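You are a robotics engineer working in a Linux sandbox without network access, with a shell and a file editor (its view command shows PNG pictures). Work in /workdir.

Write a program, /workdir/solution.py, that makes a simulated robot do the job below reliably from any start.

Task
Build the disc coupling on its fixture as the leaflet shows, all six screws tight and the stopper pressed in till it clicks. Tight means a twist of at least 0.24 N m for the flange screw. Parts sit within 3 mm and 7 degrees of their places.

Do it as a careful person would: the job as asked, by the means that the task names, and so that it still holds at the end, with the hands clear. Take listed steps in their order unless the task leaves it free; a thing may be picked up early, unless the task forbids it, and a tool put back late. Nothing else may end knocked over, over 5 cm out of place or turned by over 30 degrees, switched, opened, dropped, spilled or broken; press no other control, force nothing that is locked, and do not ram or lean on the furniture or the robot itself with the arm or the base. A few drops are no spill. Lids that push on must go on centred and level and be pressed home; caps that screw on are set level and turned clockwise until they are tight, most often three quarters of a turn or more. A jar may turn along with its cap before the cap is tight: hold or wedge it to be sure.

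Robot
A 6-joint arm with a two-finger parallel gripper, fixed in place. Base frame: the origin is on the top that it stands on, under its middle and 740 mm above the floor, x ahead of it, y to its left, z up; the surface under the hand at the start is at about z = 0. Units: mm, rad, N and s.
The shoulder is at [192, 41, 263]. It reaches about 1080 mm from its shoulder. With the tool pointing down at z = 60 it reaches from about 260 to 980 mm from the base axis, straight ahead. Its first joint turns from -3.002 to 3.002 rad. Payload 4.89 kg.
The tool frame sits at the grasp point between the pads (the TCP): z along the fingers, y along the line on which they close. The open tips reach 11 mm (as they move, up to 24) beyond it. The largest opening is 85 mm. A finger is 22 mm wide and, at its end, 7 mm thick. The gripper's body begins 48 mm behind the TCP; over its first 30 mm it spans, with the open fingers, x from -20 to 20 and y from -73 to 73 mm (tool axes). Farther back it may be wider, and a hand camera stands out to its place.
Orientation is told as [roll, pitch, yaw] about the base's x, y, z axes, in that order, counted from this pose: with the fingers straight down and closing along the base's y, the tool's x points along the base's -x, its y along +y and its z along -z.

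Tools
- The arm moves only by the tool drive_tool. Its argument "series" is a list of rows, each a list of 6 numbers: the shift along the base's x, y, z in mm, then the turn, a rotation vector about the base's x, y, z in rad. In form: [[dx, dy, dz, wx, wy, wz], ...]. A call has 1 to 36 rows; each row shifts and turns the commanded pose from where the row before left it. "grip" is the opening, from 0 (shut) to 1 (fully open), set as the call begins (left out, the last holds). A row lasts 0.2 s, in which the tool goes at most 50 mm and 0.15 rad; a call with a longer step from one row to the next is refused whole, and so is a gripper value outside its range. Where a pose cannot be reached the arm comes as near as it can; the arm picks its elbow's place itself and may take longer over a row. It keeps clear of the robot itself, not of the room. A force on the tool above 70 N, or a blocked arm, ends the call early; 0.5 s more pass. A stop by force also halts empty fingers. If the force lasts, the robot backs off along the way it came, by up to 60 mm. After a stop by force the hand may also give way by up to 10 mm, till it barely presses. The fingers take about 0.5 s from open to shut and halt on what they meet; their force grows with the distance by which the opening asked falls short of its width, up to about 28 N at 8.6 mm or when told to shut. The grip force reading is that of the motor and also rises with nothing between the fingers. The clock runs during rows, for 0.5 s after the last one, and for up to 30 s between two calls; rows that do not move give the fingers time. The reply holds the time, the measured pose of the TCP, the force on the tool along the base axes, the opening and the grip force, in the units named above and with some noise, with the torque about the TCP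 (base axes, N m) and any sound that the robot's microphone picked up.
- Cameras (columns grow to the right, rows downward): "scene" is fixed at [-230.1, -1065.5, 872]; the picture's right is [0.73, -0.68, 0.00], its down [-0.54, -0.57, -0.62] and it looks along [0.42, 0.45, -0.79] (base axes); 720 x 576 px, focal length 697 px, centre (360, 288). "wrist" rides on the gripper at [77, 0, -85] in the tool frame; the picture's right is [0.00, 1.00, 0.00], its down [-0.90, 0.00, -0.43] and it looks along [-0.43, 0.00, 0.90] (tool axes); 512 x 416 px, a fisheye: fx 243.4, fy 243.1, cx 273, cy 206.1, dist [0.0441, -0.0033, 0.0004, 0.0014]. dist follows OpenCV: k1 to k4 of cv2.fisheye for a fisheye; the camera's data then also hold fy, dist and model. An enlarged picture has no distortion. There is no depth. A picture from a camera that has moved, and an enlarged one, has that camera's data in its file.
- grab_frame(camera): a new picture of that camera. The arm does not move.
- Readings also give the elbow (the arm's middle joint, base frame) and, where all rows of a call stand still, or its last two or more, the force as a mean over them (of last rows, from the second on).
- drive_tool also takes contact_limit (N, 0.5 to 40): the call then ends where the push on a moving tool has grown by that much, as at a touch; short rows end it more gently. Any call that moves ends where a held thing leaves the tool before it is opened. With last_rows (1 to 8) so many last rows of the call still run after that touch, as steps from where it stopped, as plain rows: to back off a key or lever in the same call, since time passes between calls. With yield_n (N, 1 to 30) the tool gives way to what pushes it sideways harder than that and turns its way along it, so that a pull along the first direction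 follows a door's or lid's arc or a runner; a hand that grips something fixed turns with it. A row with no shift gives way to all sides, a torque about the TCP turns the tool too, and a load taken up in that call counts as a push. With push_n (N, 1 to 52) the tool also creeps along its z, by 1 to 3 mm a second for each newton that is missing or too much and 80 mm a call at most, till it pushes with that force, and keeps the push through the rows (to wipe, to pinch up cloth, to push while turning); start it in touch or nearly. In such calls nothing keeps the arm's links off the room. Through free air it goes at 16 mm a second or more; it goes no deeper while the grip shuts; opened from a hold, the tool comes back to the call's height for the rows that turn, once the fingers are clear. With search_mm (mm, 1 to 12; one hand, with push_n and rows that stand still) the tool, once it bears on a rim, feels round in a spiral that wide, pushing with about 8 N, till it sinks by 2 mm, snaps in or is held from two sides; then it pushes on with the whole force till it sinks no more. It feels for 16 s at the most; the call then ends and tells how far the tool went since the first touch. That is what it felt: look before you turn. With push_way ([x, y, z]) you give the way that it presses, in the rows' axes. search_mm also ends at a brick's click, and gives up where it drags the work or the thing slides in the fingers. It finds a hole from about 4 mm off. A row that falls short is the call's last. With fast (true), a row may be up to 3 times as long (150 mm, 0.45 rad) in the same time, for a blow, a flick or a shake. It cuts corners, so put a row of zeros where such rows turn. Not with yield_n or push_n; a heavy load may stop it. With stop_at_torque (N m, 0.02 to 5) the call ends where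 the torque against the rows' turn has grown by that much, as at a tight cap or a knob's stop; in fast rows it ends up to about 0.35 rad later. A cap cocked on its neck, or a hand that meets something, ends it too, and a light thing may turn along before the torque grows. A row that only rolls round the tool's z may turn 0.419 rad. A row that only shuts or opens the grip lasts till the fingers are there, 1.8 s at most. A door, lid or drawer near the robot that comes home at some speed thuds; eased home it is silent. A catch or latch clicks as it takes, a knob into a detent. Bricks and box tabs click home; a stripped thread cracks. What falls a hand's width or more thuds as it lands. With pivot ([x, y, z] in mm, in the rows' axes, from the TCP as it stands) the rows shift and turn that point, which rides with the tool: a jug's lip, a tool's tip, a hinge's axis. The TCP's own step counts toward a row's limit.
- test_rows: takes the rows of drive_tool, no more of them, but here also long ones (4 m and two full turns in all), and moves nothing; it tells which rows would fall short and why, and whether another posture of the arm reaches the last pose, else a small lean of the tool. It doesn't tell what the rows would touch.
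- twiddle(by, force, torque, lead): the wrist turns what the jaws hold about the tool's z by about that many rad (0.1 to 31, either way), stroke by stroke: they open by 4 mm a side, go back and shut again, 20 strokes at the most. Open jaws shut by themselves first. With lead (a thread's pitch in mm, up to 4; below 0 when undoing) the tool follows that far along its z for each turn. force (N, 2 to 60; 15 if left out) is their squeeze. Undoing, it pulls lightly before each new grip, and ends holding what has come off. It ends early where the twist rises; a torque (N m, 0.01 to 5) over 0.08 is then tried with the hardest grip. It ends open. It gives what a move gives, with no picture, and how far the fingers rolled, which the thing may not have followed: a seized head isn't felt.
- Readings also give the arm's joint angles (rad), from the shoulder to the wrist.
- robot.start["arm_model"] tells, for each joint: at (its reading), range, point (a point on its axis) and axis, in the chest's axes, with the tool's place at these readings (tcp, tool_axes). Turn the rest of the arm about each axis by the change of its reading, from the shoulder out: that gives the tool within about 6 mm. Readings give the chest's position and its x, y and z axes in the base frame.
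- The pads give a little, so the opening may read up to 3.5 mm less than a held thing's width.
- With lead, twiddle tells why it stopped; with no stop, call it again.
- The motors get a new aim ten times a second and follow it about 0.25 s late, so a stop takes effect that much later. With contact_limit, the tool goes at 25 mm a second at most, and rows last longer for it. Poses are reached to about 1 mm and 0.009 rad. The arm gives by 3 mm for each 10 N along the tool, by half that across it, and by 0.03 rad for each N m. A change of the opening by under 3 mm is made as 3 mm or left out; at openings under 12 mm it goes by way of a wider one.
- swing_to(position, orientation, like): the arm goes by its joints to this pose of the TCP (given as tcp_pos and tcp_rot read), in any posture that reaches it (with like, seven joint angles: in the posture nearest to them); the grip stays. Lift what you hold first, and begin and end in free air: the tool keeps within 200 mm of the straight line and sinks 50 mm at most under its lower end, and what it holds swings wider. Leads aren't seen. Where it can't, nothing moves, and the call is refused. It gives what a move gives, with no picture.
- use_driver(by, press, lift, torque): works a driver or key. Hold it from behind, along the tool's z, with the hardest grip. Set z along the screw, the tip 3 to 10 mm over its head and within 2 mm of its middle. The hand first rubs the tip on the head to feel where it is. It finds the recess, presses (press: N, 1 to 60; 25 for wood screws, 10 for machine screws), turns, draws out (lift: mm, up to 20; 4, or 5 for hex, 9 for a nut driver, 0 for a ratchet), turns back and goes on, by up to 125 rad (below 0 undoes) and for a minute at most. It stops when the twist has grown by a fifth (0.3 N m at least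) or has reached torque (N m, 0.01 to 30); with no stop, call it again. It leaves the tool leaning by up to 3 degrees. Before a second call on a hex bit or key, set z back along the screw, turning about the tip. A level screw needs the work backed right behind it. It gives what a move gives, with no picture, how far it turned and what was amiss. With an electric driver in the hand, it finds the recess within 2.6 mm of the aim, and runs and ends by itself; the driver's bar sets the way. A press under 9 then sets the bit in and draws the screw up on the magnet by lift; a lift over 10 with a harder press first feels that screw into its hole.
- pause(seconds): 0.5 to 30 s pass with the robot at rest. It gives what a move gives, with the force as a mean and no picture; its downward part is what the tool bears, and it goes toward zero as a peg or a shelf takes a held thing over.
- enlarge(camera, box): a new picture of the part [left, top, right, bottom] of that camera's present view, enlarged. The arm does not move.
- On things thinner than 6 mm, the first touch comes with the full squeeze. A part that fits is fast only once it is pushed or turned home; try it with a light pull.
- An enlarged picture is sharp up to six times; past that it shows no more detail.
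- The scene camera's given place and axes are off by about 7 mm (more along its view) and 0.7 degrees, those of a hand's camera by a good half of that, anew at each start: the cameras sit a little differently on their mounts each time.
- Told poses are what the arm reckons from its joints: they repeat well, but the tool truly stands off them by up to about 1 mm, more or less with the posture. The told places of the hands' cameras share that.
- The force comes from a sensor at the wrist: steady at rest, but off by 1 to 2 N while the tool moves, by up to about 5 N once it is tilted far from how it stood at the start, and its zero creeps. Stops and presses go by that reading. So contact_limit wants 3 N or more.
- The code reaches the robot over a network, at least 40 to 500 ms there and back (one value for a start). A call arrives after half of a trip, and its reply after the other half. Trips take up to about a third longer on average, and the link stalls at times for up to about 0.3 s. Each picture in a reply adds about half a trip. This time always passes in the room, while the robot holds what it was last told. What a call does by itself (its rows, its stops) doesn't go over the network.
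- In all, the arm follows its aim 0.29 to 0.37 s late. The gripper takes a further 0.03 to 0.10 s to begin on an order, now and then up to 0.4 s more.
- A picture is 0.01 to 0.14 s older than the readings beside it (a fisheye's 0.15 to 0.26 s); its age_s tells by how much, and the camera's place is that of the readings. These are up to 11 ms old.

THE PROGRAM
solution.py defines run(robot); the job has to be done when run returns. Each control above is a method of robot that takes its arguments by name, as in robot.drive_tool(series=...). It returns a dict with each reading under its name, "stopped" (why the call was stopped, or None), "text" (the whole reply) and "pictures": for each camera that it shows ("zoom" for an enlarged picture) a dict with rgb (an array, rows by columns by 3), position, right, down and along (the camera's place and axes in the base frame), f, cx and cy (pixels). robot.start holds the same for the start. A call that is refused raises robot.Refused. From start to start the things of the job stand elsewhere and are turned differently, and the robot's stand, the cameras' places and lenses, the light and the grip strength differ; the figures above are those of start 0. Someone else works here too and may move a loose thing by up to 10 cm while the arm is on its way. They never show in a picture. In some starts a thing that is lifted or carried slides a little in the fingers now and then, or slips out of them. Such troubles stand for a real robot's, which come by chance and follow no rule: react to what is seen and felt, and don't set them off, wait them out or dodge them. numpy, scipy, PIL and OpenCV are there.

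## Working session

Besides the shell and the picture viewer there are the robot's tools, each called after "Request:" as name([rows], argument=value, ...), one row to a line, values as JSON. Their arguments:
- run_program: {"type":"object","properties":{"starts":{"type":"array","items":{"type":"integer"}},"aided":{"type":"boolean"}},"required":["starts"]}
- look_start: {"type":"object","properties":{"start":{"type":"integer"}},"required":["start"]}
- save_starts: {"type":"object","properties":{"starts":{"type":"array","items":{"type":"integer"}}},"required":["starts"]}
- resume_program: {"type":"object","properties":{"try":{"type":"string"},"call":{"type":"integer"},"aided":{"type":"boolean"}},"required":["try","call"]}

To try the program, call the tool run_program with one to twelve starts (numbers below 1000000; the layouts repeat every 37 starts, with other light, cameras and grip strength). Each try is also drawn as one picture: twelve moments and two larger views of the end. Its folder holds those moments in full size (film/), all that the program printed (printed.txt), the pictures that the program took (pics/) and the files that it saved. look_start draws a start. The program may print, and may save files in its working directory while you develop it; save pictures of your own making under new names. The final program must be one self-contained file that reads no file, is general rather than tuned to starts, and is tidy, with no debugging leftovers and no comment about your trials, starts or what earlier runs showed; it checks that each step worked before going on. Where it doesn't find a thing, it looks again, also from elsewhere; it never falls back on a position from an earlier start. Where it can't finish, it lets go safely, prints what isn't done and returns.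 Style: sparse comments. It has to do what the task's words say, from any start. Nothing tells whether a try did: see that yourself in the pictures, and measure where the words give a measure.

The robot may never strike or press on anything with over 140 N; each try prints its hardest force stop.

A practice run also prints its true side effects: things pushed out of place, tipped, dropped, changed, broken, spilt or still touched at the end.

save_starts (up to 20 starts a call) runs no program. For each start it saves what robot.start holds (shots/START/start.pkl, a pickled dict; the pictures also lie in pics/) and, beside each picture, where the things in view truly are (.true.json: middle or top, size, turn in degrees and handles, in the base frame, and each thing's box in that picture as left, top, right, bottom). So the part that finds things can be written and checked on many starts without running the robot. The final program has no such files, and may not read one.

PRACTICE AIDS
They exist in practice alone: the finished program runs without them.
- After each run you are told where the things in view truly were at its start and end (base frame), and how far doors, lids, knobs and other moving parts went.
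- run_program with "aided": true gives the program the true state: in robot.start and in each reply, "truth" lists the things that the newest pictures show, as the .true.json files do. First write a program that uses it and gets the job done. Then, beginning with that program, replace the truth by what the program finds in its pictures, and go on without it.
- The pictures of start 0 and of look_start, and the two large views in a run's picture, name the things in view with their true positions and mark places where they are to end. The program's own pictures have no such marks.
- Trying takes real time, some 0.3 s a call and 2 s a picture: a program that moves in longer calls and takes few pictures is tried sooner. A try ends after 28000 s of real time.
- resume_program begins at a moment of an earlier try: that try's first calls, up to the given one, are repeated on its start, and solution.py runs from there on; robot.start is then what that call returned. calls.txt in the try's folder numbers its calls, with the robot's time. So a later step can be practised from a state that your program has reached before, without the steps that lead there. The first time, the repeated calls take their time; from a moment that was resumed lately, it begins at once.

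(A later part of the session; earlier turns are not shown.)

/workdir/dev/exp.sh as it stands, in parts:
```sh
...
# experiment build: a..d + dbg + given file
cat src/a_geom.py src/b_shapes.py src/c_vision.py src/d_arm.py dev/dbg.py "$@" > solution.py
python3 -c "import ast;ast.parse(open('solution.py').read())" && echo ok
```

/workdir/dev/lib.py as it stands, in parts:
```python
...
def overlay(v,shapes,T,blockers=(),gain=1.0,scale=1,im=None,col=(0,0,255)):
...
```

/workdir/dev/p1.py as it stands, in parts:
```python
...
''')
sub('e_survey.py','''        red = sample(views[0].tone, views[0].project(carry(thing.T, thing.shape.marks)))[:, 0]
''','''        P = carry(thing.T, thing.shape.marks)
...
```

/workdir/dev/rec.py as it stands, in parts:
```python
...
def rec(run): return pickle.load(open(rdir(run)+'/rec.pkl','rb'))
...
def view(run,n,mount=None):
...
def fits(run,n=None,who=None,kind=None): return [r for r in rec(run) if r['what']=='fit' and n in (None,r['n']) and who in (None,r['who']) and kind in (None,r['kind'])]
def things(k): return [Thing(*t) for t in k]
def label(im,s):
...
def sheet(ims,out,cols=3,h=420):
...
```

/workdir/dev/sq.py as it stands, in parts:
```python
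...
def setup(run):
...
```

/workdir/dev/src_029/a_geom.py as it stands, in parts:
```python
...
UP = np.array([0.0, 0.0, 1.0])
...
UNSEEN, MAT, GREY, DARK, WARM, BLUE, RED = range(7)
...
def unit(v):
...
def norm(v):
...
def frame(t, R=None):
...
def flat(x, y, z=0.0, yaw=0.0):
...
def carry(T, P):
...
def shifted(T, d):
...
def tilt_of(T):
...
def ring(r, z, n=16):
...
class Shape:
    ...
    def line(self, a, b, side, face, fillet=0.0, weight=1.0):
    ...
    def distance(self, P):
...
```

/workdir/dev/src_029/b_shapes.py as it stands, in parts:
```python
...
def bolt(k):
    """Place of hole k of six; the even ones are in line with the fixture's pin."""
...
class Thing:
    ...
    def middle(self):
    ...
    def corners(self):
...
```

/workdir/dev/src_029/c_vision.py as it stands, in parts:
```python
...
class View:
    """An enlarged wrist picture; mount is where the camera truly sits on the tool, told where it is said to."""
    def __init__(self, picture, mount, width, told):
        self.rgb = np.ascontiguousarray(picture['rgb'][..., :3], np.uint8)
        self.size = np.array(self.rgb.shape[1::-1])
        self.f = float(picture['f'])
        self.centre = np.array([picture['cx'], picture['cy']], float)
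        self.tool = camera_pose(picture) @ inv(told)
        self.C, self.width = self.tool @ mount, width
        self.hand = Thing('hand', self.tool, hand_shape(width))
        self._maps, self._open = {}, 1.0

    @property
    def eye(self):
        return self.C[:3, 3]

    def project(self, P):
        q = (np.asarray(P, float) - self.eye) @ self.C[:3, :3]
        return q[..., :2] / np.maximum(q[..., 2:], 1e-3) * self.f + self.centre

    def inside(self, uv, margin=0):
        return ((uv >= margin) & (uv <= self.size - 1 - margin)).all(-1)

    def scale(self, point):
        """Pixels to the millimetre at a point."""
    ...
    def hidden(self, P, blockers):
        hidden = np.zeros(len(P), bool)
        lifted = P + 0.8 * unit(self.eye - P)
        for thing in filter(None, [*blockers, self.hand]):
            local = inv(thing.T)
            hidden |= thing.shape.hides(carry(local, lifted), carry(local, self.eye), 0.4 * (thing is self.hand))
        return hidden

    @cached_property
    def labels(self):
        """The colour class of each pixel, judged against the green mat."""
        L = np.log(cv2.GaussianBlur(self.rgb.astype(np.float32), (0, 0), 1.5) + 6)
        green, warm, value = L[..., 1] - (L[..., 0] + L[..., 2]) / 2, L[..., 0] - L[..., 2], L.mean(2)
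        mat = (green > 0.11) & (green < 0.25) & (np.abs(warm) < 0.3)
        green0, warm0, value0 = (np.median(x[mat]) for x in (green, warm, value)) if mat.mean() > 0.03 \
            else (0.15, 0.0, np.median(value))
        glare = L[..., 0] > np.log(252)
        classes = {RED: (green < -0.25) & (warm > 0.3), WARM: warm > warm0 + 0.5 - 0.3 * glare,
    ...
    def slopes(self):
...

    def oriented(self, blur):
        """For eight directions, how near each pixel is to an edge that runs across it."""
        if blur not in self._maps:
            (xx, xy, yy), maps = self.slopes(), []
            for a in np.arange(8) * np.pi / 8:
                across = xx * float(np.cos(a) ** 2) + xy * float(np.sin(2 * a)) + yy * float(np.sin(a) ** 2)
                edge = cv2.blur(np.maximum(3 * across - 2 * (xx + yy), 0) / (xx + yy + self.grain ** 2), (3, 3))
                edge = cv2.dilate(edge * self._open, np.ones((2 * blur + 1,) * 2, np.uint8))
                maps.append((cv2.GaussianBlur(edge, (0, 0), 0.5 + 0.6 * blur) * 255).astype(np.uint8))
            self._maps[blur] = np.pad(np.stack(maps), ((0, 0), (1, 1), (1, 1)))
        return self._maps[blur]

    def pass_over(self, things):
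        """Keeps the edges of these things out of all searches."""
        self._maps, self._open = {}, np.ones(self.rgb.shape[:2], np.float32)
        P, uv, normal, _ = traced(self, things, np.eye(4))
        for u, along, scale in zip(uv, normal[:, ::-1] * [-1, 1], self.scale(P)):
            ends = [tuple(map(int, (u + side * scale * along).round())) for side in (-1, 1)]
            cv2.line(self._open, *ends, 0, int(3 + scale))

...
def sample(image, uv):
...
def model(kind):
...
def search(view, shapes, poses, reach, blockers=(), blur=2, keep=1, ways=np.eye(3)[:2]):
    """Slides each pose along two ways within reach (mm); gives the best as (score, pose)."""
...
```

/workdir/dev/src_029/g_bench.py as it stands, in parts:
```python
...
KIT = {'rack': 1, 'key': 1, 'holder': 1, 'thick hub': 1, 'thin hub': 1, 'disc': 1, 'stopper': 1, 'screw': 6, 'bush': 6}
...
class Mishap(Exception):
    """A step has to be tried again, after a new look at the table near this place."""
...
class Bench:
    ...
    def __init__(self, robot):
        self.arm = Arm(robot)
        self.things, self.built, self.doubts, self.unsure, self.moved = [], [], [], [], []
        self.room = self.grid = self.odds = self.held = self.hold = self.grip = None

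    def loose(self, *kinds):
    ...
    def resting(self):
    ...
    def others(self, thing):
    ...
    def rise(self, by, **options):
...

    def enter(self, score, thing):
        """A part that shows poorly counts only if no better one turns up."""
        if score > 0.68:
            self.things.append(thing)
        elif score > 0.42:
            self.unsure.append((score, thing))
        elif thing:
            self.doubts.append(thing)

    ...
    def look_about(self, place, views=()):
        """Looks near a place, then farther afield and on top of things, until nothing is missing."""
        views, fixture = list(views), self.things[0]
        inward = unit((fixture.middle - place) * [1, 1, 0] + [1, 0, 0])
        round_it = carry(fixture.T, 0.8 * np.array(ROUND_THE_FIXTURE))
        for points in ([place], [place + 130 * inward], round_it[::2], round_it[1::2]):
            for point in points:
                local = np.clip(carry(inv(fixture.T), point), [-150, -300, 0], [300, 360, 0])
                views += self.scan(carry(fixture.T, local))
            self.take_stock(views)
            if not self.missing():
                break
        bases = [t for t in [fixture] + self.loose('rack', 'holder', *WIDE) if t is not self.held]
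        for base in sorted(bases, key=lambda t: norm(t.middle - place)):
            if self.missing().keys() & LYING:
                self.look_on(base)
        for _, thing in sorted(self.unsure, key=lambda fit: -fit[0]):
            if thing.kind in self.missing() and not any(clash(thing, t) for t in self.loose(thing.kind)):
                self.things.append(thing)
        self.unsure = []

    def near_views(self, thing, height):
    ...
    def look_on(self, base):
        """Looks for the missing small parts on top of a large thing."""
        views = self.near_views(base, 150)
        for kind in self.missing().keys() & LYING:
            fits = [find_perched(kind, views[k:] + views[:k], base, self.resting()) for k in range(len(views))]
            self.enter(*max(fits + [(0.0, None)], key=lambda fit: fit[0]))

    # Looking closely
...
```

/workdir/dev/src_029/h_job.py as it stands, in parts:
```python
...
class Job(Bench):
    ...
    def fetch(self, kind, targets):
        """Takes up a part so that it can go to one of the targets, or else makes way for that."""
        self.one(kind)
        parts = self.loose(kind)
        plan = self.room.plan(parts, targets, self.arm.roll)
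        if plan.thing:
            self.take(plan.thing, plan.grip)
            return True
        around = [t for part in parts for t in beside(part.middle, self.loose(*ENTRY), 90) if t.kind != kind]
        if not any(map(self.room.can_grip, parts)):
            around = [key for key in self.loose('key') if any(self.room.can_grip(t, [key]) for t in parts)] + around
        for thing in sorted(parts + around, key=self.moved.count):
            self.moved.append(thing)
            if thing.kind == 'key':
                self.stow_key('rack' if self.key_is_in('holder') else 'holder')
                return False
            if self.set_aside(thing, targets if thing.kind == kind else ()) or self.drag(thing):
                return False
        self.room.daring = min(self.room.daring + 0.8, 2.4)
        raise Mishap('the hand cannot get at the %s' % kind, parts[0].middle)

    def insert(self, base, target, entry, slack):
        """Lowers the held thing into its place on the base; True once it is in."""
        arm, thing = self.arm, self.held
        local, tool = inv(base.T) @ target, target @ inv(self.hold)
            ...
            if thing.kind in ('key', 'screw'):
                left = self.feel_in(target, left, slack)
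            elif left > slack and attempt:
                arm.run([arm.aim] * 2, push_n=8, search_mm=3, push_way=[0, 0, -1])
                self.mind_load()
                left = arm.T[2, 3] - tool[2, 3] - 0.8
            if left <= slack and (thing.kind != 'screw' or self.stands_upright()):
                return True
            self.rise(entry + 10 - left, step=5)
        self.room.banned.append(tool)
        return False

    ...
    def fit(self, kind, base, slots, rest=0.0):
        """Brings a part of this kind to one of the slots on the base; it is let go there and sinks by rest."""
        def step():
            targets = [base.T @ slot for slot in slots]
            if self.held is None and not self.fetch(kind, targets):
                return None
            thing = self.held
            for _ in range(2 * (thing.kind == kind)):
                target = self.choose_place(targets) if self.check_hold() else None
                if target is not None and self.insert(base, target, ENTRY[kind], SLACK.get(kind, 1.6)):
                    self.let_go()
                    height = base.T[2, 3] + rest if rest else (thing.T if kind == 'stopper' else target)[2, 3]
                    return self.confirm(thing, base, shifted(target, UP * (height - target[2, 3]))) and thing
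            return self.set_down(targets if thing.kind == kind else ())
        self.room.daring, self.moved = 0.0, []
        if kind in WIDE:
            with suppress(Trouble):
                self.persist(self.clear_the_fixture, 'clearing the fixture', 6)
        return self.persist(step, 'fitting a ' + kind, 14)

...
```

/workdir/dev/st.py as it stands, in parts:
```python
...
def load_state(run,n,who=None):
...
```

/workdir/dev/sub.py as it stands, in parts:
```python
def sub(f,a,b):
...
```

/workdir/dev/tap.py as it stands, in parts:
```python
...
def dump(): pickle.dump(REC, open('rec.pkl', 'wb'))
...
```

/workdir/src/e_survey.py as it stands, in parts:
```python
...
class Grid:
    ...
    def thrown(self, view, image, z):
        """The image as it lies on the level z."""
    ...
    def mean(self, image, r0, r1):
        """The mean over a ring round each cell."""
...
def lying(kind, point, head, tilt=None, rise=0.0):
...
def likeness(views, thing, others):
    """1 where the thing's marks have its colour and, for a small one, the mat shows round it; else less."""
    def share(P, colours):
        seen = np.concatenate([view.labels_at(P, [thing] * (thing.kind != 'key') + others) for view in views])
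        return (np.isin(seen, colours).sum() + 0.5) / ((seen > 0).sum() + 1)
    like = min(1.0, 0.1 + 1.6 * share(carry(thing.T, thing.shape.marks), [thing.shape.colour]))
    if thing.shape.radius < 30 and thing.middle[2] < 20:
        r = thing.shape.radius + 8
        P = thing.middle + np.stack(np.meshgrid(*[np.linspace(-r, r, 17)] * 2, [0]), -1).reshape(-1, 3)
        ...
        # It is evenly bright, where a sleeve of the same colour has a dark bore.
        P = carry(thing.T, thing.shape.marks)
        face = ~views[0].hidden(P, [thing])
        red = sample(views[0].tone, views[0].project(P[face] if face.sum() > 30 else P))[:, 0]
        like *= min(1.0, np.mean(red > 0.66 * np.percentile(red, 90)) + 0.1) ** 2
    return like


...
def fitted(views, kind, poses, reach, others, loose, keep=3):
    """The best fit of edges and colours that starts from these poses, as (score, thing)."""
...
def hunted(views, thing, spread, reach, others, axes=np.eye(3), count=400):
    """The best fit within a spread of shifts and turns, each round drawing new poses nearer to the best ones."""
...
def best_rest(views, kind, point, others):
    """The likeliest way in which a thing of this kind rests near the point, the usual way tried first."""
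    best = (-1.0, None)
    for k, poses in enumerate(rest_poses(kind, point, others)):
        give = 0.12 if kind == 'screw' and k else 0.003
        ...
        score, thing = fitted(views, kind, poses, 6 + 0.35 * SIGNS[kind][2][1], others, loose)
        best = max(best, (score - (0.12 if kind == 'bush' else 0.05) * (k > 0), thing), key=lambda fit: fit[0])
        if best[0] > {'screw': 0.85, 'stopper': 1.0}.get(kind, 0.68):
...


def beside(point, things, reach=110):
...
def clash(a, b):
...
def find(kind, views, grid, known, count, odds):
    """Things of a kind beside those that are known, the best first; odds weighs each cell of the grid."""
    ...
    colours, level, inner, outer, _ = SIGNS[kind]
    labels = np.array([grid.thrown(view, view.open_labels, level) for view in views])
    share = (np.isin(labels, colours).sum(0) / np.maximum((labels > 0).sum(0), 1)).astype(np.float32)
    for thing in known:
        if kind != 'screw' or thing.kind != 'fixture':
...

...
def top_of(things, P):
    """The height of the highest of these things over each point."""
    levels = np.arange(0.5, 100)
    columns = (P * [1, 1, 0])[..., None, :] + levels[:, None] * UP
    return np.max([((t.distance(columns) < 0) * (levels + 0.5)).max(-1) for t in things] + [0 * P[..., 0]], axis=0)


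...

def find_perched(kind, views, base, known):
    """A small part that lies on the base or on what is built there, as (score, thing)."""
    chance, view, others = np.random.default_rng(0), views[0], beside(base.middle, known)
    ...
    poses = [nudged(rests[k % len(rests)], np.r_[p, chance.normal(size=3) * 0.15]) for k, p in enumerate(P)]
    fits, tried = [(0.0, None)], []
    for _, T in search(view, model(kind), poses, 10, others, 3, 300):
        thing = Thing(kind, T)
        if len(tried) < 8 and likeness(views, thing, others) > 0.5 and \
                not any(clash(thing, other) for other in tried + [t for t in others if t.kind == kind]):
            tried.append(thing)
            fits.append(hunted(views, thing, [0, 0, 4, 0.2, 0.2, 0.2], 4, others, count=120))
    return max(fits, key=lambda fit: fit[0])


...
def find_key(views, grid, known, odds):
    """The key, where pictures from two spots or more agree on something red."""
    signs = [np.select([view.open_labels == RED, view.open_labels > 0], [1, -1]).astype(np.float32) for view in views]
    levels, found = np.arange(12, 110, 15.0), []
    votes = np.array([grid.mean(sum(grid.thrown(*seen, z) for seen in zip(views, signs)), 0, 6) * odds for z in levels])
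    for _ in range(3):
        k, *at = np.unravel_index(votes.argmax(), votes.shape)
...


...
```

```bash
cd /workdir/dev; python lg.py 29:167 196 208 | cut -c1-220; echo; python lg.py 29:148 -g 'DROP|!!|> take|> set_down|< insert|found|GAVE|> drag' | cut -c1-150 | tail -32
```

```text
(check_hold) bush 0.84 [0.08 -0.07 0.15] [-0.008 -0.012 0] err[0.8 -0.4 -0.6] tilt0
< check_hold True hold [-0.1 0 20.4] y134.7 z[0.061 -0.007 -0.998]
(refit) thick hub 0.72 [0.42 0.05 0.13] [0 0 -0.006] err[-0.6 0.6 0] tilt0
#198 t295 arm_run[2] [576.3 -301.9 66.7] j6 -0.21 F[-4 4 18] Tz0.04 w18.6
> lower [574.7 -302 31] y14.4 z[0.001 0 1] 3.00
#199 t297 arm_run[3] [575.9 -302.2 66.1] j6 -0.21 F[-6 9 36.9] Tz0.02 w18.2
#200 t298 arm_run[10 cl=6] [576.2 -302.5 67] j6 -0.21 F[0 1 4.2] Tz0.02 w18.2 STOP 3
< lower 15.58
#201 t315 arm_run[2 push_n=8 search_mm=3 push_way=[0 0 -1]] [576.9 -303.6 66.3] j6 -0.18 F[0 1 8.1] Tz0.04 w18.2 the tool went since the first touch: [0.7 -1.3 -1.1]
#202 t316 arm_run[2] [577 -302.9 66.3] j6 -0.17 F[2 -2 10.3] Tz0.05 w18.2
< insert False
> check_hold
(check_hold) bush 0.56 [0.21 -0.14 0.19] [-0.004 -0.005 0] err[1.2 -0.8 -1] tilt2
(check_hold) bush 0.57 [0.19 -0.17 0.19] [-0.003 -0.005 0] err[1.2 -0.8 -1] tilt2
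(check_hold) bush 0.66 [0.12 -0.16 0.16] [0.005 0.007 0] err[1.2 -0.8 -1] tilt2
(check_hold) bush 0.55 [0.19 -0.06 0.14] [-0.001 -0.001 0] err[1.2 -0.7 -1.6] tilt2
< check_hold True hold [-0.4 0 20.2] y134.7 z[0.067 -0.006 -0.998]
> set_down [24]
#204 t350 arm_run[10] [451.5 -423 57.7] j6 -0.24 F[0 0 -0.4] Tz0.02 w18.2
#205 t353 arm_run[11 cl=4] [453.1 -424.1 25.5] j6 -0.23 F[0 1 -0.1] Tz0.01 w18.2
#206 t355 arm_run[3 grip=0.35] [453.1 -424.1 25.5] j6 -0.23 F[0 1 0.1] Tz0.01 w30.4
#207 t357 arm_run[6] [453.3 -424.3 95] j6 -0.23 F[1 0 -0.3] Tz0.0 w30.4
< set_down !! the bush had to be put down
> look_about [452.56 -424.48 0.06]
#208 t359 arm_run[8 grip=1.00] [471.1 -444.4 355.5] j6 -0.22 F[0 1 0.5] Tz0.01 w85.1

816 found bush 0.51 [173.4 -715 0] y-0.0 err[-0.6 4 -1] tilt90
848 found bush 0.55 [372.8 -975.9 0] y0.0 err[129.8 -295.9 -31] tilt0
873 found bush 0.61 [343.2 -977.8 0] y0.0 err[169.2 -258.8 -1] tilt90
885 > drag <bush [331.6 -834.9 103.3] y-164.2 z[-0.849 0.525 -0.061]>
885 > take <key [339.1 -801.6 6] y59.8 z[-0.015 -0.086 0.996]> <grip lean21 w16/34 c7>
902 < insert True
906 > take <bush [331.6 -834.9 103.3] y-164.2 z[-0.849 0.525 -0.061]> <grip lean52 w19/34 c14>
908 < take !! the bush is not where it was
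908 < set_aside !! the bush is not where it was
908 < fetch !! the bush is not where it was
915 found bush 0.63 [173.8 -727 9.5] y-117.6 z[0.487 0.873 0] err[3.7 -1 0.5] tilt90
947 found bush 0.48 [342.6 -969.1 9.5] y108.3 z[0.304 -0.953 0] err[171 -257.7 0.5] tilt90
988 > drag <bush [284.5 -600.1 20.9] y-177.3 z[-0.127 -0.987 -0.1]>
988 < fetch !! the hand cannot get at the bush
995 found bush 0.50 [176.3 -717.8 0] y-0.0 err[2.3 1.2 -1] tilt90
1064 > drag <bush [284.4 -601.9 27.7] y-173.4 z[-0.139 -0.985 -0.099]>
1064 < fetch !! the hand cannot get at the bush
1071 found bush 0.58 [173.4 -719.2 0] y0.0 err[-0.6 -0.2 -1] tilt90
1140 > drag <bush [303 -598.5 -3.1] y31.6 z[0.049 0.195 0.98]>
1153 found bush 0.53 [176.2 -717.9 0] y-0.0 err[2.2 1.1 -1] tilt90
1222 > drag <bush [218.7 -708.5 -2.4] y-16.2 z[0.083 0.304 0.949]>
1235 found bush 0.51 [173 -716.3 0] y0.0 err[-1 2.7 -1] tilt90
1246 found bush 0.42 [176.3 -716.9 0] y-0.0 err[2.3 2.1 -1] tilt90
1308 > take <bush [189.6 -698.5 15.2] y-160.2 z[-0.412 -0.826 0.386]> <grip lean46 w19/34 c14>
1310 < take !! the bush is not where it was
1310 < fetch !! the bush is not where it was
1366 found bush 0.37 [172.7 -726.4 9.5] y53.2 z[0.633 0.774 0] err[3.8 -1.2 0.5] tilt90
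1386 > take <bush [260.9 -647.8 46.9] y8.5 z[0.157 -0.046 0.987]> <grip lean19 w19/34 c3>
1393 < take !! the fingers missed the bush
1393 < fetch !! the fingers missed the bush
1393 < persist !! fitting a bush failed
1393GAVE UP bush fitting a bush failed
```

```bash
cd /workdir/dev; python lg.py 29:148 -g 'DROP|!!|> take|> set_down|< insert|found|GAVE|> drag' | cut -c1-150 | tail -52 | head -21; python lg.py 29:148 816 821 -v hunted | cut -c1-160 | tail -8;  python lg.py 29:148 915 920 -v hunted | cut -c1-160 | tail -7; python rec.py 29:148 818r 820 917r 919 h330 c4
```

```text
631 DROP key at [251.2 -622.4 105.2] y64.6 z[0.012 -0.006 1] local [10 -27 105]
647 found key 0.94 [468.8 -722.2 5.6] y-118.3 z[-0.88 0.474 0.031]
647 > take <key [468.8 -722.2 5.6] y-118.3 z[-0.88 0.474 0.031]> <grip lean36 w6/20 c13>
660 < insert True
665 > take <key [338.5 -754.5 5.6] y-35.8 z[0.067 0.086 0.994]> <grip lean6 w16/34 c4>
691 < insert True
695 > take <bush [129.8 -808.3 0] y0.0> <grip lean19 w19/34 c3>
708 < insert True
712 > take <bush [259.8 -648.5 48.7] y7.3 z[0.268 0.067 0.961]> <grip lean19 w19/34 c3>
719 < take !! the fingers missed the bush
719 < fetch !! the fingers missed the bush
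726 found bush 0.51 [165.2 -712.1 9.5] y165.4 z[0.95 -0.312 0] err[0.8 2.4 -0.5] tilt90
758 found bush 0.56 [372.9 -976.1 0] y0.0 err[-55.1 -25.1 0] tilt0
787 > take <bush [429.1 -950.3 0] y-0.0> <grip lean29 w19/34 c8>
800 < insert True
804 > drag <bush [226.7 -649.7 32.9] y-3.8 z[-0.002 0.041 0.999]>
804 > take <screw [190 -716.2 8.6] y-41.1 z[0.737 -0.643 0.209]> <grip lean6 w8/17 c11>
809 < take !! the fingers met something at the screw
809 < set_aside !! the fingers met something at the screw
809 < fetch !! the fingers met something at the screw
816 found bush 0.51 [173.4 -715 0] y-0.0 err[-0.6 4 -1] tilt90
(take_stock) screw 0.89 [0.15 0.05 -0.01] [0 0 0.001] err[0.8 0.1 -0.5] tilt78
(take_stock) key 0.79 [-0.34 -3.95 0.02] [0.005 0 -0.045]
(take_stock) bush 0.00 [0 0 0] [0 0 0] err[-0.3 0.7 -12.1] tilt0
found bush 0.51 [173.4 -715 0] y-0.0 err[-0.6 4 -1] tilt90
#817 t1412 arm_run[13] [145.1 -724.5 157.6] j6 1.17 F[0 1 0.1] Tz0.02 w85.3
#819 t1417 arm_run[22] [203.7 -716.4 157.7] j6 -1.54 F[0 1 -0.6] Tz0.03 w85.3
(fit_part) bush 0.45 [2.01 -2.75 0.01] [0 0 0] err[1.4 1.2 -1] tilt90
#821 t1420 arm_run[11 grip=1.00] [295.7 -657 355.4] j6 -0.19 F[0 1 -0.2] Tz0.03 w85.3
(take_stock) screw 0.88 [0.08 0.38 -0.01] [-0.001 -0.001 0.003] err[0.7 0.4 -0.5] tilt78
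(take_stock) key 0.92 [0.43 -0.21 0] [0.002 0.002 0.005]
found bush 0.63 [173.8 -727 9.5] y-117.6 z[0.487 0.873 0] err[3.7 -1 0.5] tilt90
#916 t1609 arm_run[14] [149 -730.3 159.7] j6 1.18 F[0 1 -0.3] Tz0.04 w85.3
#918 t1615 arm_run[23] [207.7 -720.2 159.5] j6 -1.54 F[0 1 -0.9] Tz0.04 w85.3
(fit_part) bush 0.54 [-4.37 2.71 -0.05] [0 0 -0.173] err[0.5 0.9 0.5] tilt90
#920 t1619 arm_run[11 grip=1.00] [290.9 -733.8 355.5] j6 -0.17 F[0 2 -0.4] Tz0.04 w85.3
```

View /workdir/v/o.png

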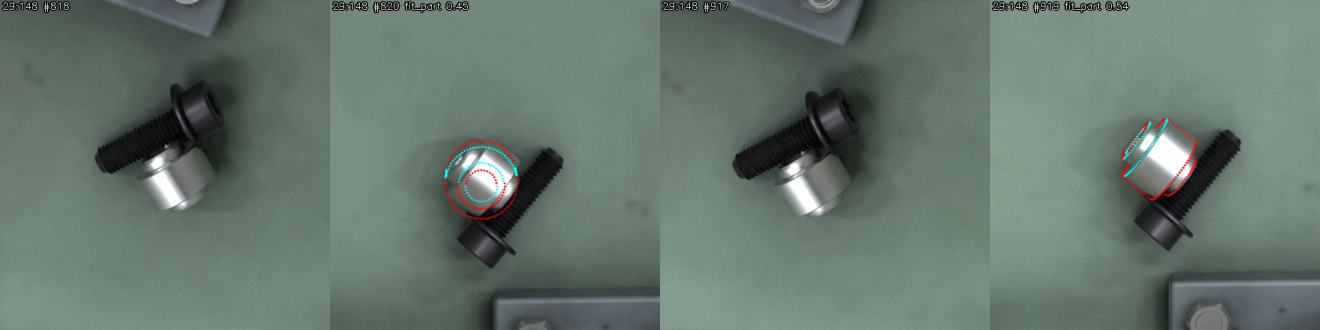

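```bash
cd /workdir/dev; cat > t84.py <<'E'
"""close fits of really lying bushes"""
from st import *
import re
C=[]
for d in sorted(glob.glob('/workdir/runs/02[4-9]*')):
    run=d.split('/')[-1]
    try: R=rec(run)
    except: continue
    P={r['n']:r for r in R if r['what']=='pic'};seen=set()
    for f in R:
        if f['what']=='fit' and f['kind']=='bush' and f['who']=='fit_part' and P.get(f['n'],{}).get('truth'):
            m=Thing('bush',f['T']).middle
            c=[t for t in P[f['n']]['truth'] if t['name']=='spacer bush' and 60<t['tilt']<120 and norm(m-t['centre'])<12]
            key=tuple(np.round(np.array(c[0]['centre'])/6)) if c else None
            if c and key not in seen:
                seen.add(key);C.append((run,f['n'],np.array(c[0]['centre']),f))
pickle.dump(C,open('lying.pkl','wb'))
ims=[]
for run,n,c,f in C:
    v=view(run,n);o=things(f['others'])
    s,t=fitted([v],'bush',[lying('bush',c,a) for a in np.arange(0,np.pi,0.1)],3,o,[3,3,.3,.003,.003,.3])
    like=likeness([v],t,o)
    s2,t2=fitted([v],'bush',[flat(*c[:2])],8,o,[3,3,.3,.003,.003,.3])
    print(run,n,'logged %.2f tilt %.0f | lying %.2f like %.2f err %s | upright %.2f'%(f['score'],np.degrees(tilt_of(f['T'])),s,like,(t.middle-c).round(1),s2))
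    im=overlay(v,model('bush'),t.T,o,gain=1.2);u=v.project(c).astype(int);k=int(v.scale(c)*19)
    ims.append(label(cv2.resize(np.pad(im,((200,200),(200,200),(0,0)))[u[1]+200-k:u[1]+200+k,u[0]+200-k:u[0]+200+k],(300,300)),'%s %d %.2f'%(run[-3:],n,s)))
sheet(ims[:20],'o',5,260)
E
python t84.py
```

```text
026_start77 166 logged 0.33 tilt 0 | lying 0.67 like 0.90 err [-0.3 -0.7 -0.6] | upright 0.31
027_start117 426 logged 0.35 tilt 0 | lying 0.52 like 0.70 err [-0.2  0.1 -0.5] | upright 0.34
027_start117 456 logged 0.42 tilt 90 | lying 0.66 like 0.90 err [ 0.5  0.1 -0.5] | upright 0.38
029_start142 671 logged 0.45 tilt 0 | lying 0.77 like 0.90 err [-1.6  0.1 -0.5] | upright 0.50
029_start144 177 logged 0.46 tilt 0 | lying 0.58 like 0.70 err [-0.2  1.  -0.5] | upright 0.47
029_start144 459 logged 0.45 tilt 0 | lying 0.43 like 0.57 err [-0.4  1.1 -0.5] | upright 0.41
029_start148 114 logged 0.42 tilt 0 | lying 0.66 like 0.90 err [ 1.3  0.8 -0.5] | upright 0.45
029_start148 730 logged 0.15 tilt 90 | lying 0.68 like 0.90 err [ 0.8  0.8 -0.5] | upright 0.46
```

View /workdir/v/o.png

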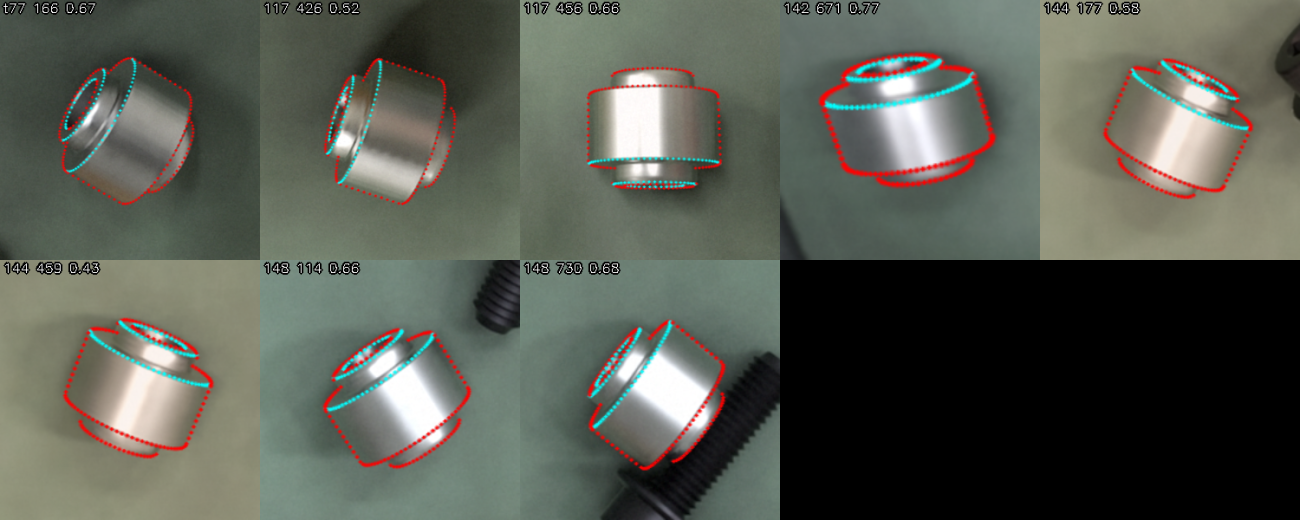

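```bash
cd /workdir/dev; cat > mem.py <<'E'
from sq import *
import resource
def rss(s): print(s,resource.getrusage(resource.RUSAGE_SELF).ru_maxrss//1024,'MB %.0fs'%time.process_time(),flush=True)
rss('import');run='29:170';S,V,th,grid,odds,room=setup(run);V=V[:42];rss('setup')
known=[th[0]]
for kind,count in KIT.items():
    F=find(kind,V,grid,known,count,odds);known+=[t for _,t in F];rss(kind+str(np.round([s for s,_ in F],2)))
P=[r['n'] for r in rec(run) if r['what']=='pic' and 'near_views' in r['who']][:2]
find_perched('bush',[view(run,n) for n in P],th[0],known);rss('perched')
E
export OMP_NUM_THREADS=1; python mem.py; cat > p2.py <<'E'
from sub import *
sub('c_vision.py',"        self._maps, self._open = {}, 1.0\n","        self.mask = 1.0\n")
sub('c_vision.py','''    @cached_property
    def tone(self):''','''    @property
    @lru_cache(8)
    def tone(self):''')
sub('c_vision.py','''    def oriented(self, blur):
        """For eight directions, how near each pixel is to an edge that runs across it."""
        if blur not in self._maps:
            (xx, xy, yy), maps = self.slopes(), []
            for a in np.arange(8) * np.pi / 8:
                across = xx * float(np.cos(a) ** 2) + xy * float(np.sin(2 * a)) + yy * float(np.sin(a) ** 2)
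                edge = cv2.blur(np.maximum(3 * across - 2 * (xx + yy), 0) / (xx + yy + self.grain ** 2), (3, 3))
                edge = cv2.dilate(edge * self._open, np.ones((2 * blur + 1,) * 2, np.uint8))
                maps.append((cv2.GaussianBlur(edge, (0, 0), 0.5 + 0.6 * blur) * 255).astype(np.uint8))
            self._maps[blur] = np.pad(np.stack(maps), ((0, 0), (1, 1), (1, 1)))
        return self._maps[blur]
''','''    @lru_cache(8)
    def oriented(self, blur):
        """For eight directions, how near each pixel is to an edge that runs across it."""
        (xx, xy, yy), maps = self.slopes(), []
        for a in np.arange(8) * np.pi / 8:
            across = xx * float(np.cos(a) ** 2) + xy * float(np.sin(2 * a)) + yy * float(np.sin(a) ** 2)
            edge = cv2.blur(np.maximum(3 * across - 2 * (xx + yy), 0) / (xx + yy + self.grain ** 2), (3, 3))
            edge = cv2.dilate(edge * self.mask, np.ones((2 * blur + 1,) * 2, np.uint8))
            maps.append((cv2.GaussianBlur(edge, (0, 0), 0.5 + 0.6 * blur) * 255).astype(np.uint8))
        return np.pad(np.stack(maps), ((0, 0), (1, 1), (1, 1)))
''')
sub('c_vision.py',"        self._maps, self._open = {}, np.ones(self.rgb.shape[:2], np.float32)\n","        View.oriented.cache_clear()\n        self.mask = np.ones(self.rgb.shape[:2], np.float32)\n")
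sub('c_vision.py',"cv2.line(self._open,","cv2.line(self.mask,")
sub('e_survey.py','''    labels = np.array([grid.thrown(view, view.open_labels, level) for view in views])
    share = (np.isin(labels, colours).sum(0) / np.maximum((labels > 0).sum(0), 1)).astype(np.float32)
''','''    hits, seen = np.zeros((2, grid.n, grid.n), np.float32)
    for labels in (grid.thrown(view, view.open_labels, level) for view in views):
        hits += np.isin(labels, colours)
        seen += labels > 0
    share = hits / np.maximum(seen, 1)
''')
sub('e_survey.py','''    signs = [np.select([view.open_labels == RED, view.open_labels > 0], [1, -1]).astype(np.float32) for view in views]
    levels, found = np.arange(12, 110, 15.0), []
    votes = np.array([grid.mean(sum(grid.thrown(*seen, z) for seen in zip(views, signs)), 0, 6) * odds for z in levels])
''','''    levels, found, votes = np.arange(12, 110, 15.0), [], 0
    for view in views:
        signs = np.select([view.open_labels == RED, view.open_labels > 0], [1, -1]).astype(np.float32)
        votes += np.array([grid.thrown(view, signs, z) for z in levels])
    votes = np.array([grid.mean(layer, 0, 6) * odds for layer in votes])
''')
sub('e_survey.py','''    levels = np.arange(0.5, 100)
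    columns = (P * [1, 1, 0])[..., None, :] + levels[:, None] * UP
    return np.max([((t.distance(columns) < 0) * (levels + 0.5)).max(-1) for t in things] + [0 * P[..., 0]], axis=0)
''','''    top = 0 * P[..., 0]
    for thing in things:
        for z in np.arange(0.5, min(thing.corners[:, 2].max(), 100)):
            top[(thing.distance(P * [1, 1, 0] + UP * z) < 0) & (top < z)] = z + 0.5
    return top
''')
E
python p2.py; python mem.py
```

```text
import 90 MB 0s
setup 222 MB 2s
rack[0.97] 250 MB 2s
key[0.72] 276 MB 7s
holder[0.83] 296 MB 7s
thick hub[0.82] 296 MB 8s
thin hub[0.91] 296 MB 9s
disc[0.84] 310 MB 9s
stopper[0.96] 310 MB 10s
screw[0.92 0.92 0.89 0.87 0.83 0.82] 318 MB 13s
bush[0.8  0.79 0.78 0.77 0.76 0.72] 352 MB 18s
perched 443 MB 30s
import 90 MB 0s
setup 222 MB 2s
rack[0.97] 222 MB 2s
key[0.72] 235 MB 7s
holder[0.83] 236 MB 7s
thick hub[0.82] 236 MB 8s
thin hub[0.91] 236 MB 8s
disc[0.84] 236 MB 9s
stopper[0.96] 239 MB 10s
screw[0.92 0.92 0.89 0.87 0.83 0.82] 245 MB 13s
bush[0.8  0.79 0.78 0.77 0.76 0.72] 245 MB 18s
perched 245 MB 28s
```

```bash
cd /workdir/dev; cat > p3.py <<'E'
from sub import *
sub('e_survey.py','''    like = min(1.0, 0.1 + 1.6 * share(carry(thing.T, thing.shape.marks), [thing.shape.colour]))
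''','''    marks = carry(thing.T, thing.shape.marks)
    if thing.kind == 'bush' and abs(thing.T[2, 2]) < 0.5:
        # Its flanks mirror the mat, all but the side that faces the camera.
        marks = thing.middle + 10.5 * unit(views[0].eye - thing.middle) + ring(2.5, 0)
    like = min(1.0, 0.1 + 1.6 * share(marks, [thing.shape.colour]))
''')
sub('e_survey.py','''        P = carry(thing.T, thing.shape.marks)
        face = ~views[0].hidden(P, [thing])
        red = sample(views[0].tone, views[0].project(P[face] if face.sum() > 30 else P))[:, 0]
''','''        face = ~views[0].hidden(marks, [thing])
        red = sample(views[0].tone, views[0].project(marks[face] if face.sum() > 30 else marks))[:, 0]
''')
sub('e_survey.py','''    best = (-1.0, None)
    for k, poses''','''    best, doubt = (-1.0, None), 0.12 if kind == 'bush' and views[0].scale(point) < 3.5 else 0.04
    for k, poses''')
sub('e_survey.py',"(score - (0.12 if kind == 'bush' else 0.05) * (k > 0), thing)","(score - doubt * (k > 0), thing)")
sub('e_survey.py','''    fits, tried = [(0.0, None)], []
    for _, T in search(view, model(kind), poses, 10, others, 3, 300):
        thing = Thing(kind, T)
        if len(tried) < 8 and likeness(views, thing, others) > 0.5 and \\
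                not any(clash(thing, other) for other in tried + [t for t in others if t.kind == kind]):
            tried.append(thing)
            fits.append(hunted(views, thing, [0, 0, 4, 0.2, 0.2, 0.2], 4, others, count=120))
    return max(fits, key=lambda fit: fit[0])
''','''    fits, tried, alike = [], [], [t for t in others if t.kind == kind]
    for _, T in search(view, model(kind), poses, 10, others, 3, 300):
        thing = Thing(kind, T)
        if len(tried) < 8 and likeness(views, thing, others) > 0.5 and not any(clash(thing, t) for t in tried + alike):
            tried.append(thing)
            fits.append(hunted(views, thing, [0, 0, 4, 0.2, 0.2, 0.2], 4, others, count=120))
    return [fit for fit in fits if not any(clash(fit[1], t) for t in alike)]
''')
sub('e_survey.py','''"""A small part that lies on the base or on what is built there, as (score, thing)."""''','''"""Fits (score, thing) of a small part that lies on the base or on what is built there."""''')
sub('g_bench.py','''            fits = [find_perched(kind, views[k:] + views[:k], base, self.resting()) for k in range(len(views))]
            self.enter(*max(fits + [(0.0, None)], key=lambda fit: fit[0]))
''','''            fits = [(0.0, None)]
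            for k in range(len(views)):
                fits += find_perched(kind, views[k:] + views[:k], base, self.resting())
            if views and base in self.built and self.wanted.kind == kind:
                fits.append(fitted(views, kind, [self.wanted.T], 2, self.others(self.wanted), [1, 1, 2, .05, .05, 1e-3]))
            self.enter(*max(fits, key=lambda fit: fit[0] * self.credit(fit[1])))
''')
sub('g_bench.py',"self.room = self.grid = self.odds = self.held = self.hold = self.grip = None","self.room = self.grid = self.odds = self.held = self.hold = self.grip = self.wanted = None")
sub('g_bench.py','''    def enter(self, score, thing):
        """A part that shows poorly counts only if no better one turns up."""
        if score > 0.68:
            self.things.append(thing)
        elif score > 0.42:
            self.unsure.append((score, thing))
''','''    def credit(self, thing):
        """Less than 1 for a find that has led nowhere before."""
        return 0.85 ** sum(t.kind == thing.kind and clash(t, thing) for t in self.doubts) if thing else 1.0

    def enter(self, score, thing):
        """A part that shows poorly counts only if no better one turns up."""
        if score * self.credit(thing) > 0.68:
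            self.things.append(thing)
        elif score > 0.42:
            self.unsure.append((score * self.credit(thing), thing))
''')
sub('h_job.py','''        self.room.daring = min(self.room.daring + 0.8, 2.4)
        raise Mishap('the hand cannot get at the %s' % kind, parts[0].middle)
''','''        self.room.daring = min(self.room.daring + 0.8, 2.4)
        for thing in [t for t in parts if t in self.guessed]:
            self.things.remove(thing)
            self.doubts.append(thing)
        raise Mishap('the hand cannot get at the %s' % kind, parts[0].middle)
''')
sub('g_bench.py','''not any(clash(thing, t) for t in self.loose(thing.kind)):
                self.things.append(thing)
''','''not any(clash(thing, t) for t in self.loose(thing.kind)):
                self.things.append(thing)
                self.guessed.append(thing)
''')
sub('g_bench.py',"self.things, self.built, self.doubts, self.unsure, self.moved = [], [], [], [], []","self.things, self.built, self.moved, self.doubts, self.unsure, self.guessed = [], [], [], [], [], []")
sub('h_job.py',"self.rise(entry + 10 - left, step=5)","self.rise(max(entry + 10 - left, 6), step=5)")
sub('h_job.py','''        self.room.daring, self.moved = 0.0, []
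''','''        self.room.daring, self.moved = 0.0, []
        self.wanted = Thing(kind, base.T @ shifted(slots[0], UP * (rest - slots[0][2, 3]) * bool(rest)))
''')
E
python p3.py; python t84.py; cat t70.py | head -40
```

```text
026_start77 166 logged 0.33 tilt 0 | lying 0.74 like 1.00 err [-0.3 -0.7 -0.6] | upright 0.31
027_start117 426 logged 0.35 tilt 0 | lying 0.74 like 1.00 err [-0.2  0.1 -0.5] | upright 0.34
027_start117 456 logged 0.42 tilt 90 | lying 0.73 like 1.00 err [ 0.5  0.1 -0.5] | upright 0.38
029_start142 671 logged 0.45 tilt 0 | lying 0.86 like 1.00 err [-1.6  0.1 -0.5] | upright 0.50
029_start144 177 logged 0.46 tilt 0 | lying 0.84 like 1.00 err [-0.2  1.  -0.5] | upright 0.47
029_start144 459 logged 0.45 tilt 0 | lying 0.76 like 1.00 err [-0.4  1.1 -0.5] | upright 0.41
029_start148 114 logged 0.42 tilt 0 | lying 0.73 like 1.00 err [ 1.3  0.8 -0.5] | upright 0.45
029_start148 730 logged 0.15 tilt 90 | lying 0.76 like 1.00 err [ 0.8  0.8 -0.5] | upright 0.46
"""how deep do finds sit in known things? true ones against phantoms"""
from st import *
import re
def sunk(t,others):
    P=carry(t.T,t.shape.edges[:,:3]);d=np.min([o.distance(P) for o in others if o is not t and o.kind!='key']+[99+0*P[:,0]],axis=0);return d.min(),(d<-2).mean()
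for d in sorted(glob.glob('/workdir/runs/02[4-8]*/rec.pkl')):
    run=d.split('/')[3];R=rec(run);seen=set()
    for S in R:
        if S['what']!='state': continue
        th=things(S['things'])
        for i,t in enumerate(th):
            if t.kind in LYING and i not in S['built'] and i!=S['held']:
                k=(t.kind,*(t.middle/3).round())
                if k in seen: continue
                seen.add(k);m,s=sunk(t,[o for j,o in enumerate(th) if j!=S['held']])
                if m<-1.0:
                    tr=[r for r in R if r['what']=='pic' and r['n']<=S['n'] and r.get('truth')][-12:]
                    e=min([norm(t.middle-x['centre']) for r in tr for x in r['truth'] if NAMES.get(x['name'])==t.kind]+[999])
                    print(run,S['n'],t.kind,t.middle.round(),'tilt%.0f'%np.degrees(tilt_of(t.T)),'%.1f %.2f'%(m,s),'err %.0f'%e)
```

```bash
cd /workdir/dev; cat > p4.py <<'E'
from sub import *
sub('g_bench.py','''            fits = [(0.0, None)]
            for k in range(len(views)):
                fits += find_perched(kind, views[k:] + views[:k], base, self.resting())
            if views and base in self.built and self.wanted.kind == kind:
                fits.append(fitted(views, kind, [self.wanted.T], 2, self.others(self.wanted), [1, 1, 2, .05, .05, 1e-3]))
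''','''            fits, slots = [(0.0, None)], [t.T for t in self.wanted if t.kind == kind and base in self.built]
            for k in range(len(views)):
                fits += find_perched(kind, views[k:] + views[:k], base, self.resting(), slots)
''')
sub('g_bench.py',"self.grip = self.wanted = None","self.grip = None")
sub('g_bench.py',"self.things, self.built, self.moved, self.doubts, self.unsure, self.guessed = [], [], [], [], [], []",
"self.things, self.built, self.moved, self.wanted = [], [], [], []\n        self.doubts, self.unsure, self.guessed = [], [], []")
sub('h_job.py',"self.wanted = Thing(kind, base.T @ shifted(slots[0], UP * (rest - slots[0][2, 3]) * bool(rest)))","self.wanted = [Thing(kind, base.T @ shifted(slots[0], UP * (rest - slots[0][2, 3]) * bool(rest)))]")
sub('e_survey.py',"def find_perched(kind, views, base, known):","def find_perched(kind, views, base, known, slots):")
sub('e_survey.py',"that lies on the base or on what is built there.","that lies on the base, on what is built there or in one of the slots.")
sub('e_survey.py','''    fits, tried, alike = [], [], [t for t in others if t.kind == kind]
''','''    fits = [fitted(views, kind, [T], 2, others, [1, 1, 2, 0.05, 0.05, 1e-3]) for T in slots]
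    tried, alike = [], [t for t in others if t.kind == kind]
''')
E
python p4.py; export OMP_NUM_THREADS=1; cat > t85.py <<'E'
from st import *
run='29:167';S,room,th=load_state(run,110,'look_about')
P=[r['n'] for r in rec(run) if r['what']=='pic' and 'look_on' in r['who']][:2];print(P)
V=[view(run,n) for n in P];thick=[t for t in th if t.kind=='thick hub'][0]
for k in (1,3,5):
    F=[fitted(V,'bush',[thick.T@frame(bolt(k)+UP*11)],2,beside(th[0].middle,th),[1,1,2,.05,.05,1e-3])]
    print(k,[(round(s,2),t.middle.round(1)) for s,t in F])
print([(round(s,2),t.middle.round(1)) for s,t in find_perched('bush',V,th[0],th,[])])
E
python t85.py; (python t41.py 29:141 29:142 29:143 29:144 29:145 29:148 28:126 28:127 28:128 28:129 > /tmp/a.txt &  python t41.py 29:151 29:155 29:159 29:160 29:167 29:170 28:130 28:132 28:134 28:135 > /tmp/b.txt; wait); cat /tmp/a.txt /tmp/b.txt | cut -c1-200
```

```text
[294, 296]
1 [(np.float64(0.0), array([ 574.2, -302.2,   38.9]))]
3 [(np.float64(0.0), array([ 616.9, -345.3,   38.8]))]
5 [(np.float64(0.0), array([ 632.9, -286.8,   38.9]))]
[(np.float64(0.0), array([ 685. , -320.5,   10.1])), (np.float64(0.0), array([ 578.4, -298.5,   41.7]))]
29:141 ['rack 0.96 e0.0 old0.8', 'key 0.72 e0.0 old139.7', 'thick hub 0.82 e2.0 old271.5', 'disc 0.83 e1.6 old139.5', 'screw 0.95 e1.6 old149.6', 'screw 0.92 e1.6 old92.2', 'screw 0.90 e1.4 old57.0', 
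29:142 ['rack 0.97 e0.0 old0.4', 'key 0.81 e0.0 old7.1', 'thick hub 0.82 e0.6 old241.8', 'disc 0.79 e0.6 old144.7', 'screw 0.90 e0.6 old86.5', 'screw 0.82 e0.7 old168.5', 'screw 0.79 e1.3 old61.7', 'b
29:143 ['rack 0.98 e0.0 old0.9', 'thick hub 0.87 e1.0 old271.2', 'thin hub 0.94 e1.3 old248.7', 'disc 0.90 e1.2 old120.9', 'stopper 0.98 e1.1 old210.1', 'screw 0.97 e1.2 old96.3', 'screw 0.96 e1.5 old
29:144 ['rack 0.98 e0.0 old1.0', 'key 0.84 e0.0 old181.0', 'thick hub 0.89 e1.4 old164.0', 'disc 0.90 e2.0 old221.2', 'screw 0.95 e2.7 old240.1', 'screw 0.93 e2.5 old98.1', 'screw 0.92 e1.9 old132.0',
29:145 ['rack 0.98 e0.0 old0.4', 'thick hub 0.88 e1.2 old193.4', 'thin hub 0.95 e1.7 old280.3', 'disc 0.89 e0.7 old129.4', 'stopper 0.94 e0.9 old131.9', 'screw 0.96 e1.6 old203.5', 'screw 0.94 e1.1 ol
29:148 ['rack 0.94 e0.0 old2.2', 'thick hub 0.89 e2.3 old215.0', 'disc 0.88 e2.1 old143.2', 'screw 0.96 e2.1 old39.2', 'screw 0.92 e3.0 old47.1', 'screw 0.83 e2.7 old50.9', 'screw 0.74 e2.7 old155.4',
28:126 ['rack 0.96 e0.0 old1.0', 'thick hub 0.82 e1.8 old167.9', 'thin hub 0.89 e0.8 old268.1', 'disc 0.81 e0.9 old159.9', 'stopper 0.94 e1.0 old130.8', 'screw 0.91 e1.3 old162.6', 'screw 0.89 e1.0 ol
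28:127 ['rack 0.96 e0.0 old0.0', 'key 0.76 e0.0 old12.5', 'thick hub 0.85 e1.7 old128.3', 'thin hub 0.97 e0.6 old180.6', 'disc 0.84 e1.2 old108.9', 'stopper 0.93 e0.7 old148.3', 'screw 0.91 e0.9 old21
28:128 ['rack 0.98 e0.0 old1.4', 'thick hub 0.91 e1.4 old262.0', 'thin hub 0.95 e1.1 old278.8', 'disc 0.91 e0.5 old118.7', 'stopper 0.93 e0.5 old138.1', 'screw 0.96 e0.5 old117.4', 'screw 0.93 e0.4 ol
28:129 ['rack 0.97 e0.0 old0.6', 'thick hub 0.91 e0.8 old215.5', 'thin hub 0.97 e0.4 old209.1', 'disc 0.92 e1.1 old128.6', 'stopper 0.96 e0.5 old215.6', 'screw 0.97 e0.9 old93.8', 'screw 0.96 e0.4 old
29:151 ['rack 0.97 e0.0 old1.6', 'thick hub 0.86 e1.4 old268.4', 'disc 0.87 e1.5 old126.0', 'stopper 0.93 e1.3 old4.8', 'screw 0.93 e0.9 old103.1', 'screw 0.92 e1.5 old146.4', 'screw 0.91 e1.0 old165.
29:155 ['rack 0.96 e0.0 old13.8', 'thick hub 0.88 e1.4 old279.2', 'thin hub 0.95 e0.6 old283.7', 'disc 0.86 e0.9 old145.9', 'stopper 0.86 e1.3 old224.1', 'screw 0.95 e0.8 old134.3', 'screw 0.94 e0.9 o
29:159 ['rack 0.98 e0.0 old0.9', 'thick hub 0.86 e0.7 old237.1', 'thin hub 0.95 e0.8 old203.3', 'disc 0.86 e1.3 old120.6', 'stopper 0.97 e1.0 old296.1', 'screw 0.93 e1.2 old110.9', 'screw 0.93 e0.5 ol
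29:160 ['rack 0.98 e0.0 old0.3', 'key 0.61 e0.0 old103.5', 'thick hub 0.90 e1.4 old238.6', 'disc 0.87 e0.3 old141.3', 'screw 0.95 e0.7 old158.9', 'screw 0.93 e0.6 old91.6', 'screw 0.92 e0.4 old50.2', 
29:167 ['rack 0.98 e0.0 old0.8', 'key 0.78 e0.0 old99.0', 'thick hub 0.89 e0.4 old210.9', 'disc 0.92 e0.7 old141.8', 'screw 0.97 e0.7 old187.4', 'screw 0.96 e1.2 old81.2', 'screw 0.95 e0.9 old108.6', 
29:170 ['rack 0.97 e0.0 old0.8', 'thick hub 0.82 e1.8 old187.6', 'bush 0.80 e1.1 old182.9', 'bush 0.79 e0.7 old66.5', 'bush 0.78 e0.8 old204.1', 'bush 0.76 e0.7 old102.5', 'bush 0.72 e0.9 old269.5'] 1
28:130 ['rack 0.98 e0.0 old0.8', 'key 0.78 e0.0 old118.2', 'thick hub 0.87 e1.5 old211.7', 'thin hub 0.92 e0.7 old239.8', 'disc 0.85 e0.4 old142.2', 'screw 0.95 e1.0 old184.8', 'screw 0.95 e0.6 old91.
28:132 ['rack 0.98 e0.0 old0.0', 'thick hub 0.89 e1.1 old247.4', 'thin hub 0.93 e1.3 old255.9', 'disc 0.91 e0.3 old129.9', 'stopper 0.93 e0.3 old370.1', 'screw 0.96 e0.4 old119.8', 'screw 0.96 e0.5 ol
28:134 ['rack 0.97 e0.0 old0.0', 'thick hub 0.80 e1.5 old237.7', 'thin hub 0.93 e0.3 old289.3', 'disc 0.82 e1.0 old100.0', 'stopper 0.97 e0.3 old242.1', 'screw 0.94 e0.6 old71.3', 'screw 0.93 e0.6 old
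28:135 ['rack 0.98 e0.0 old3.4', 'thick hub 0.91 e0.7 old165.3', 'thin hub 0.95 e1.0 old192.2', 'disc 0.90 e1.2 old275.4', 'stopper 0.91 e1.6 old254.0', 'screw 0.97 e1.2 old191.5', 'screw 0.95 e0.9 ol
```

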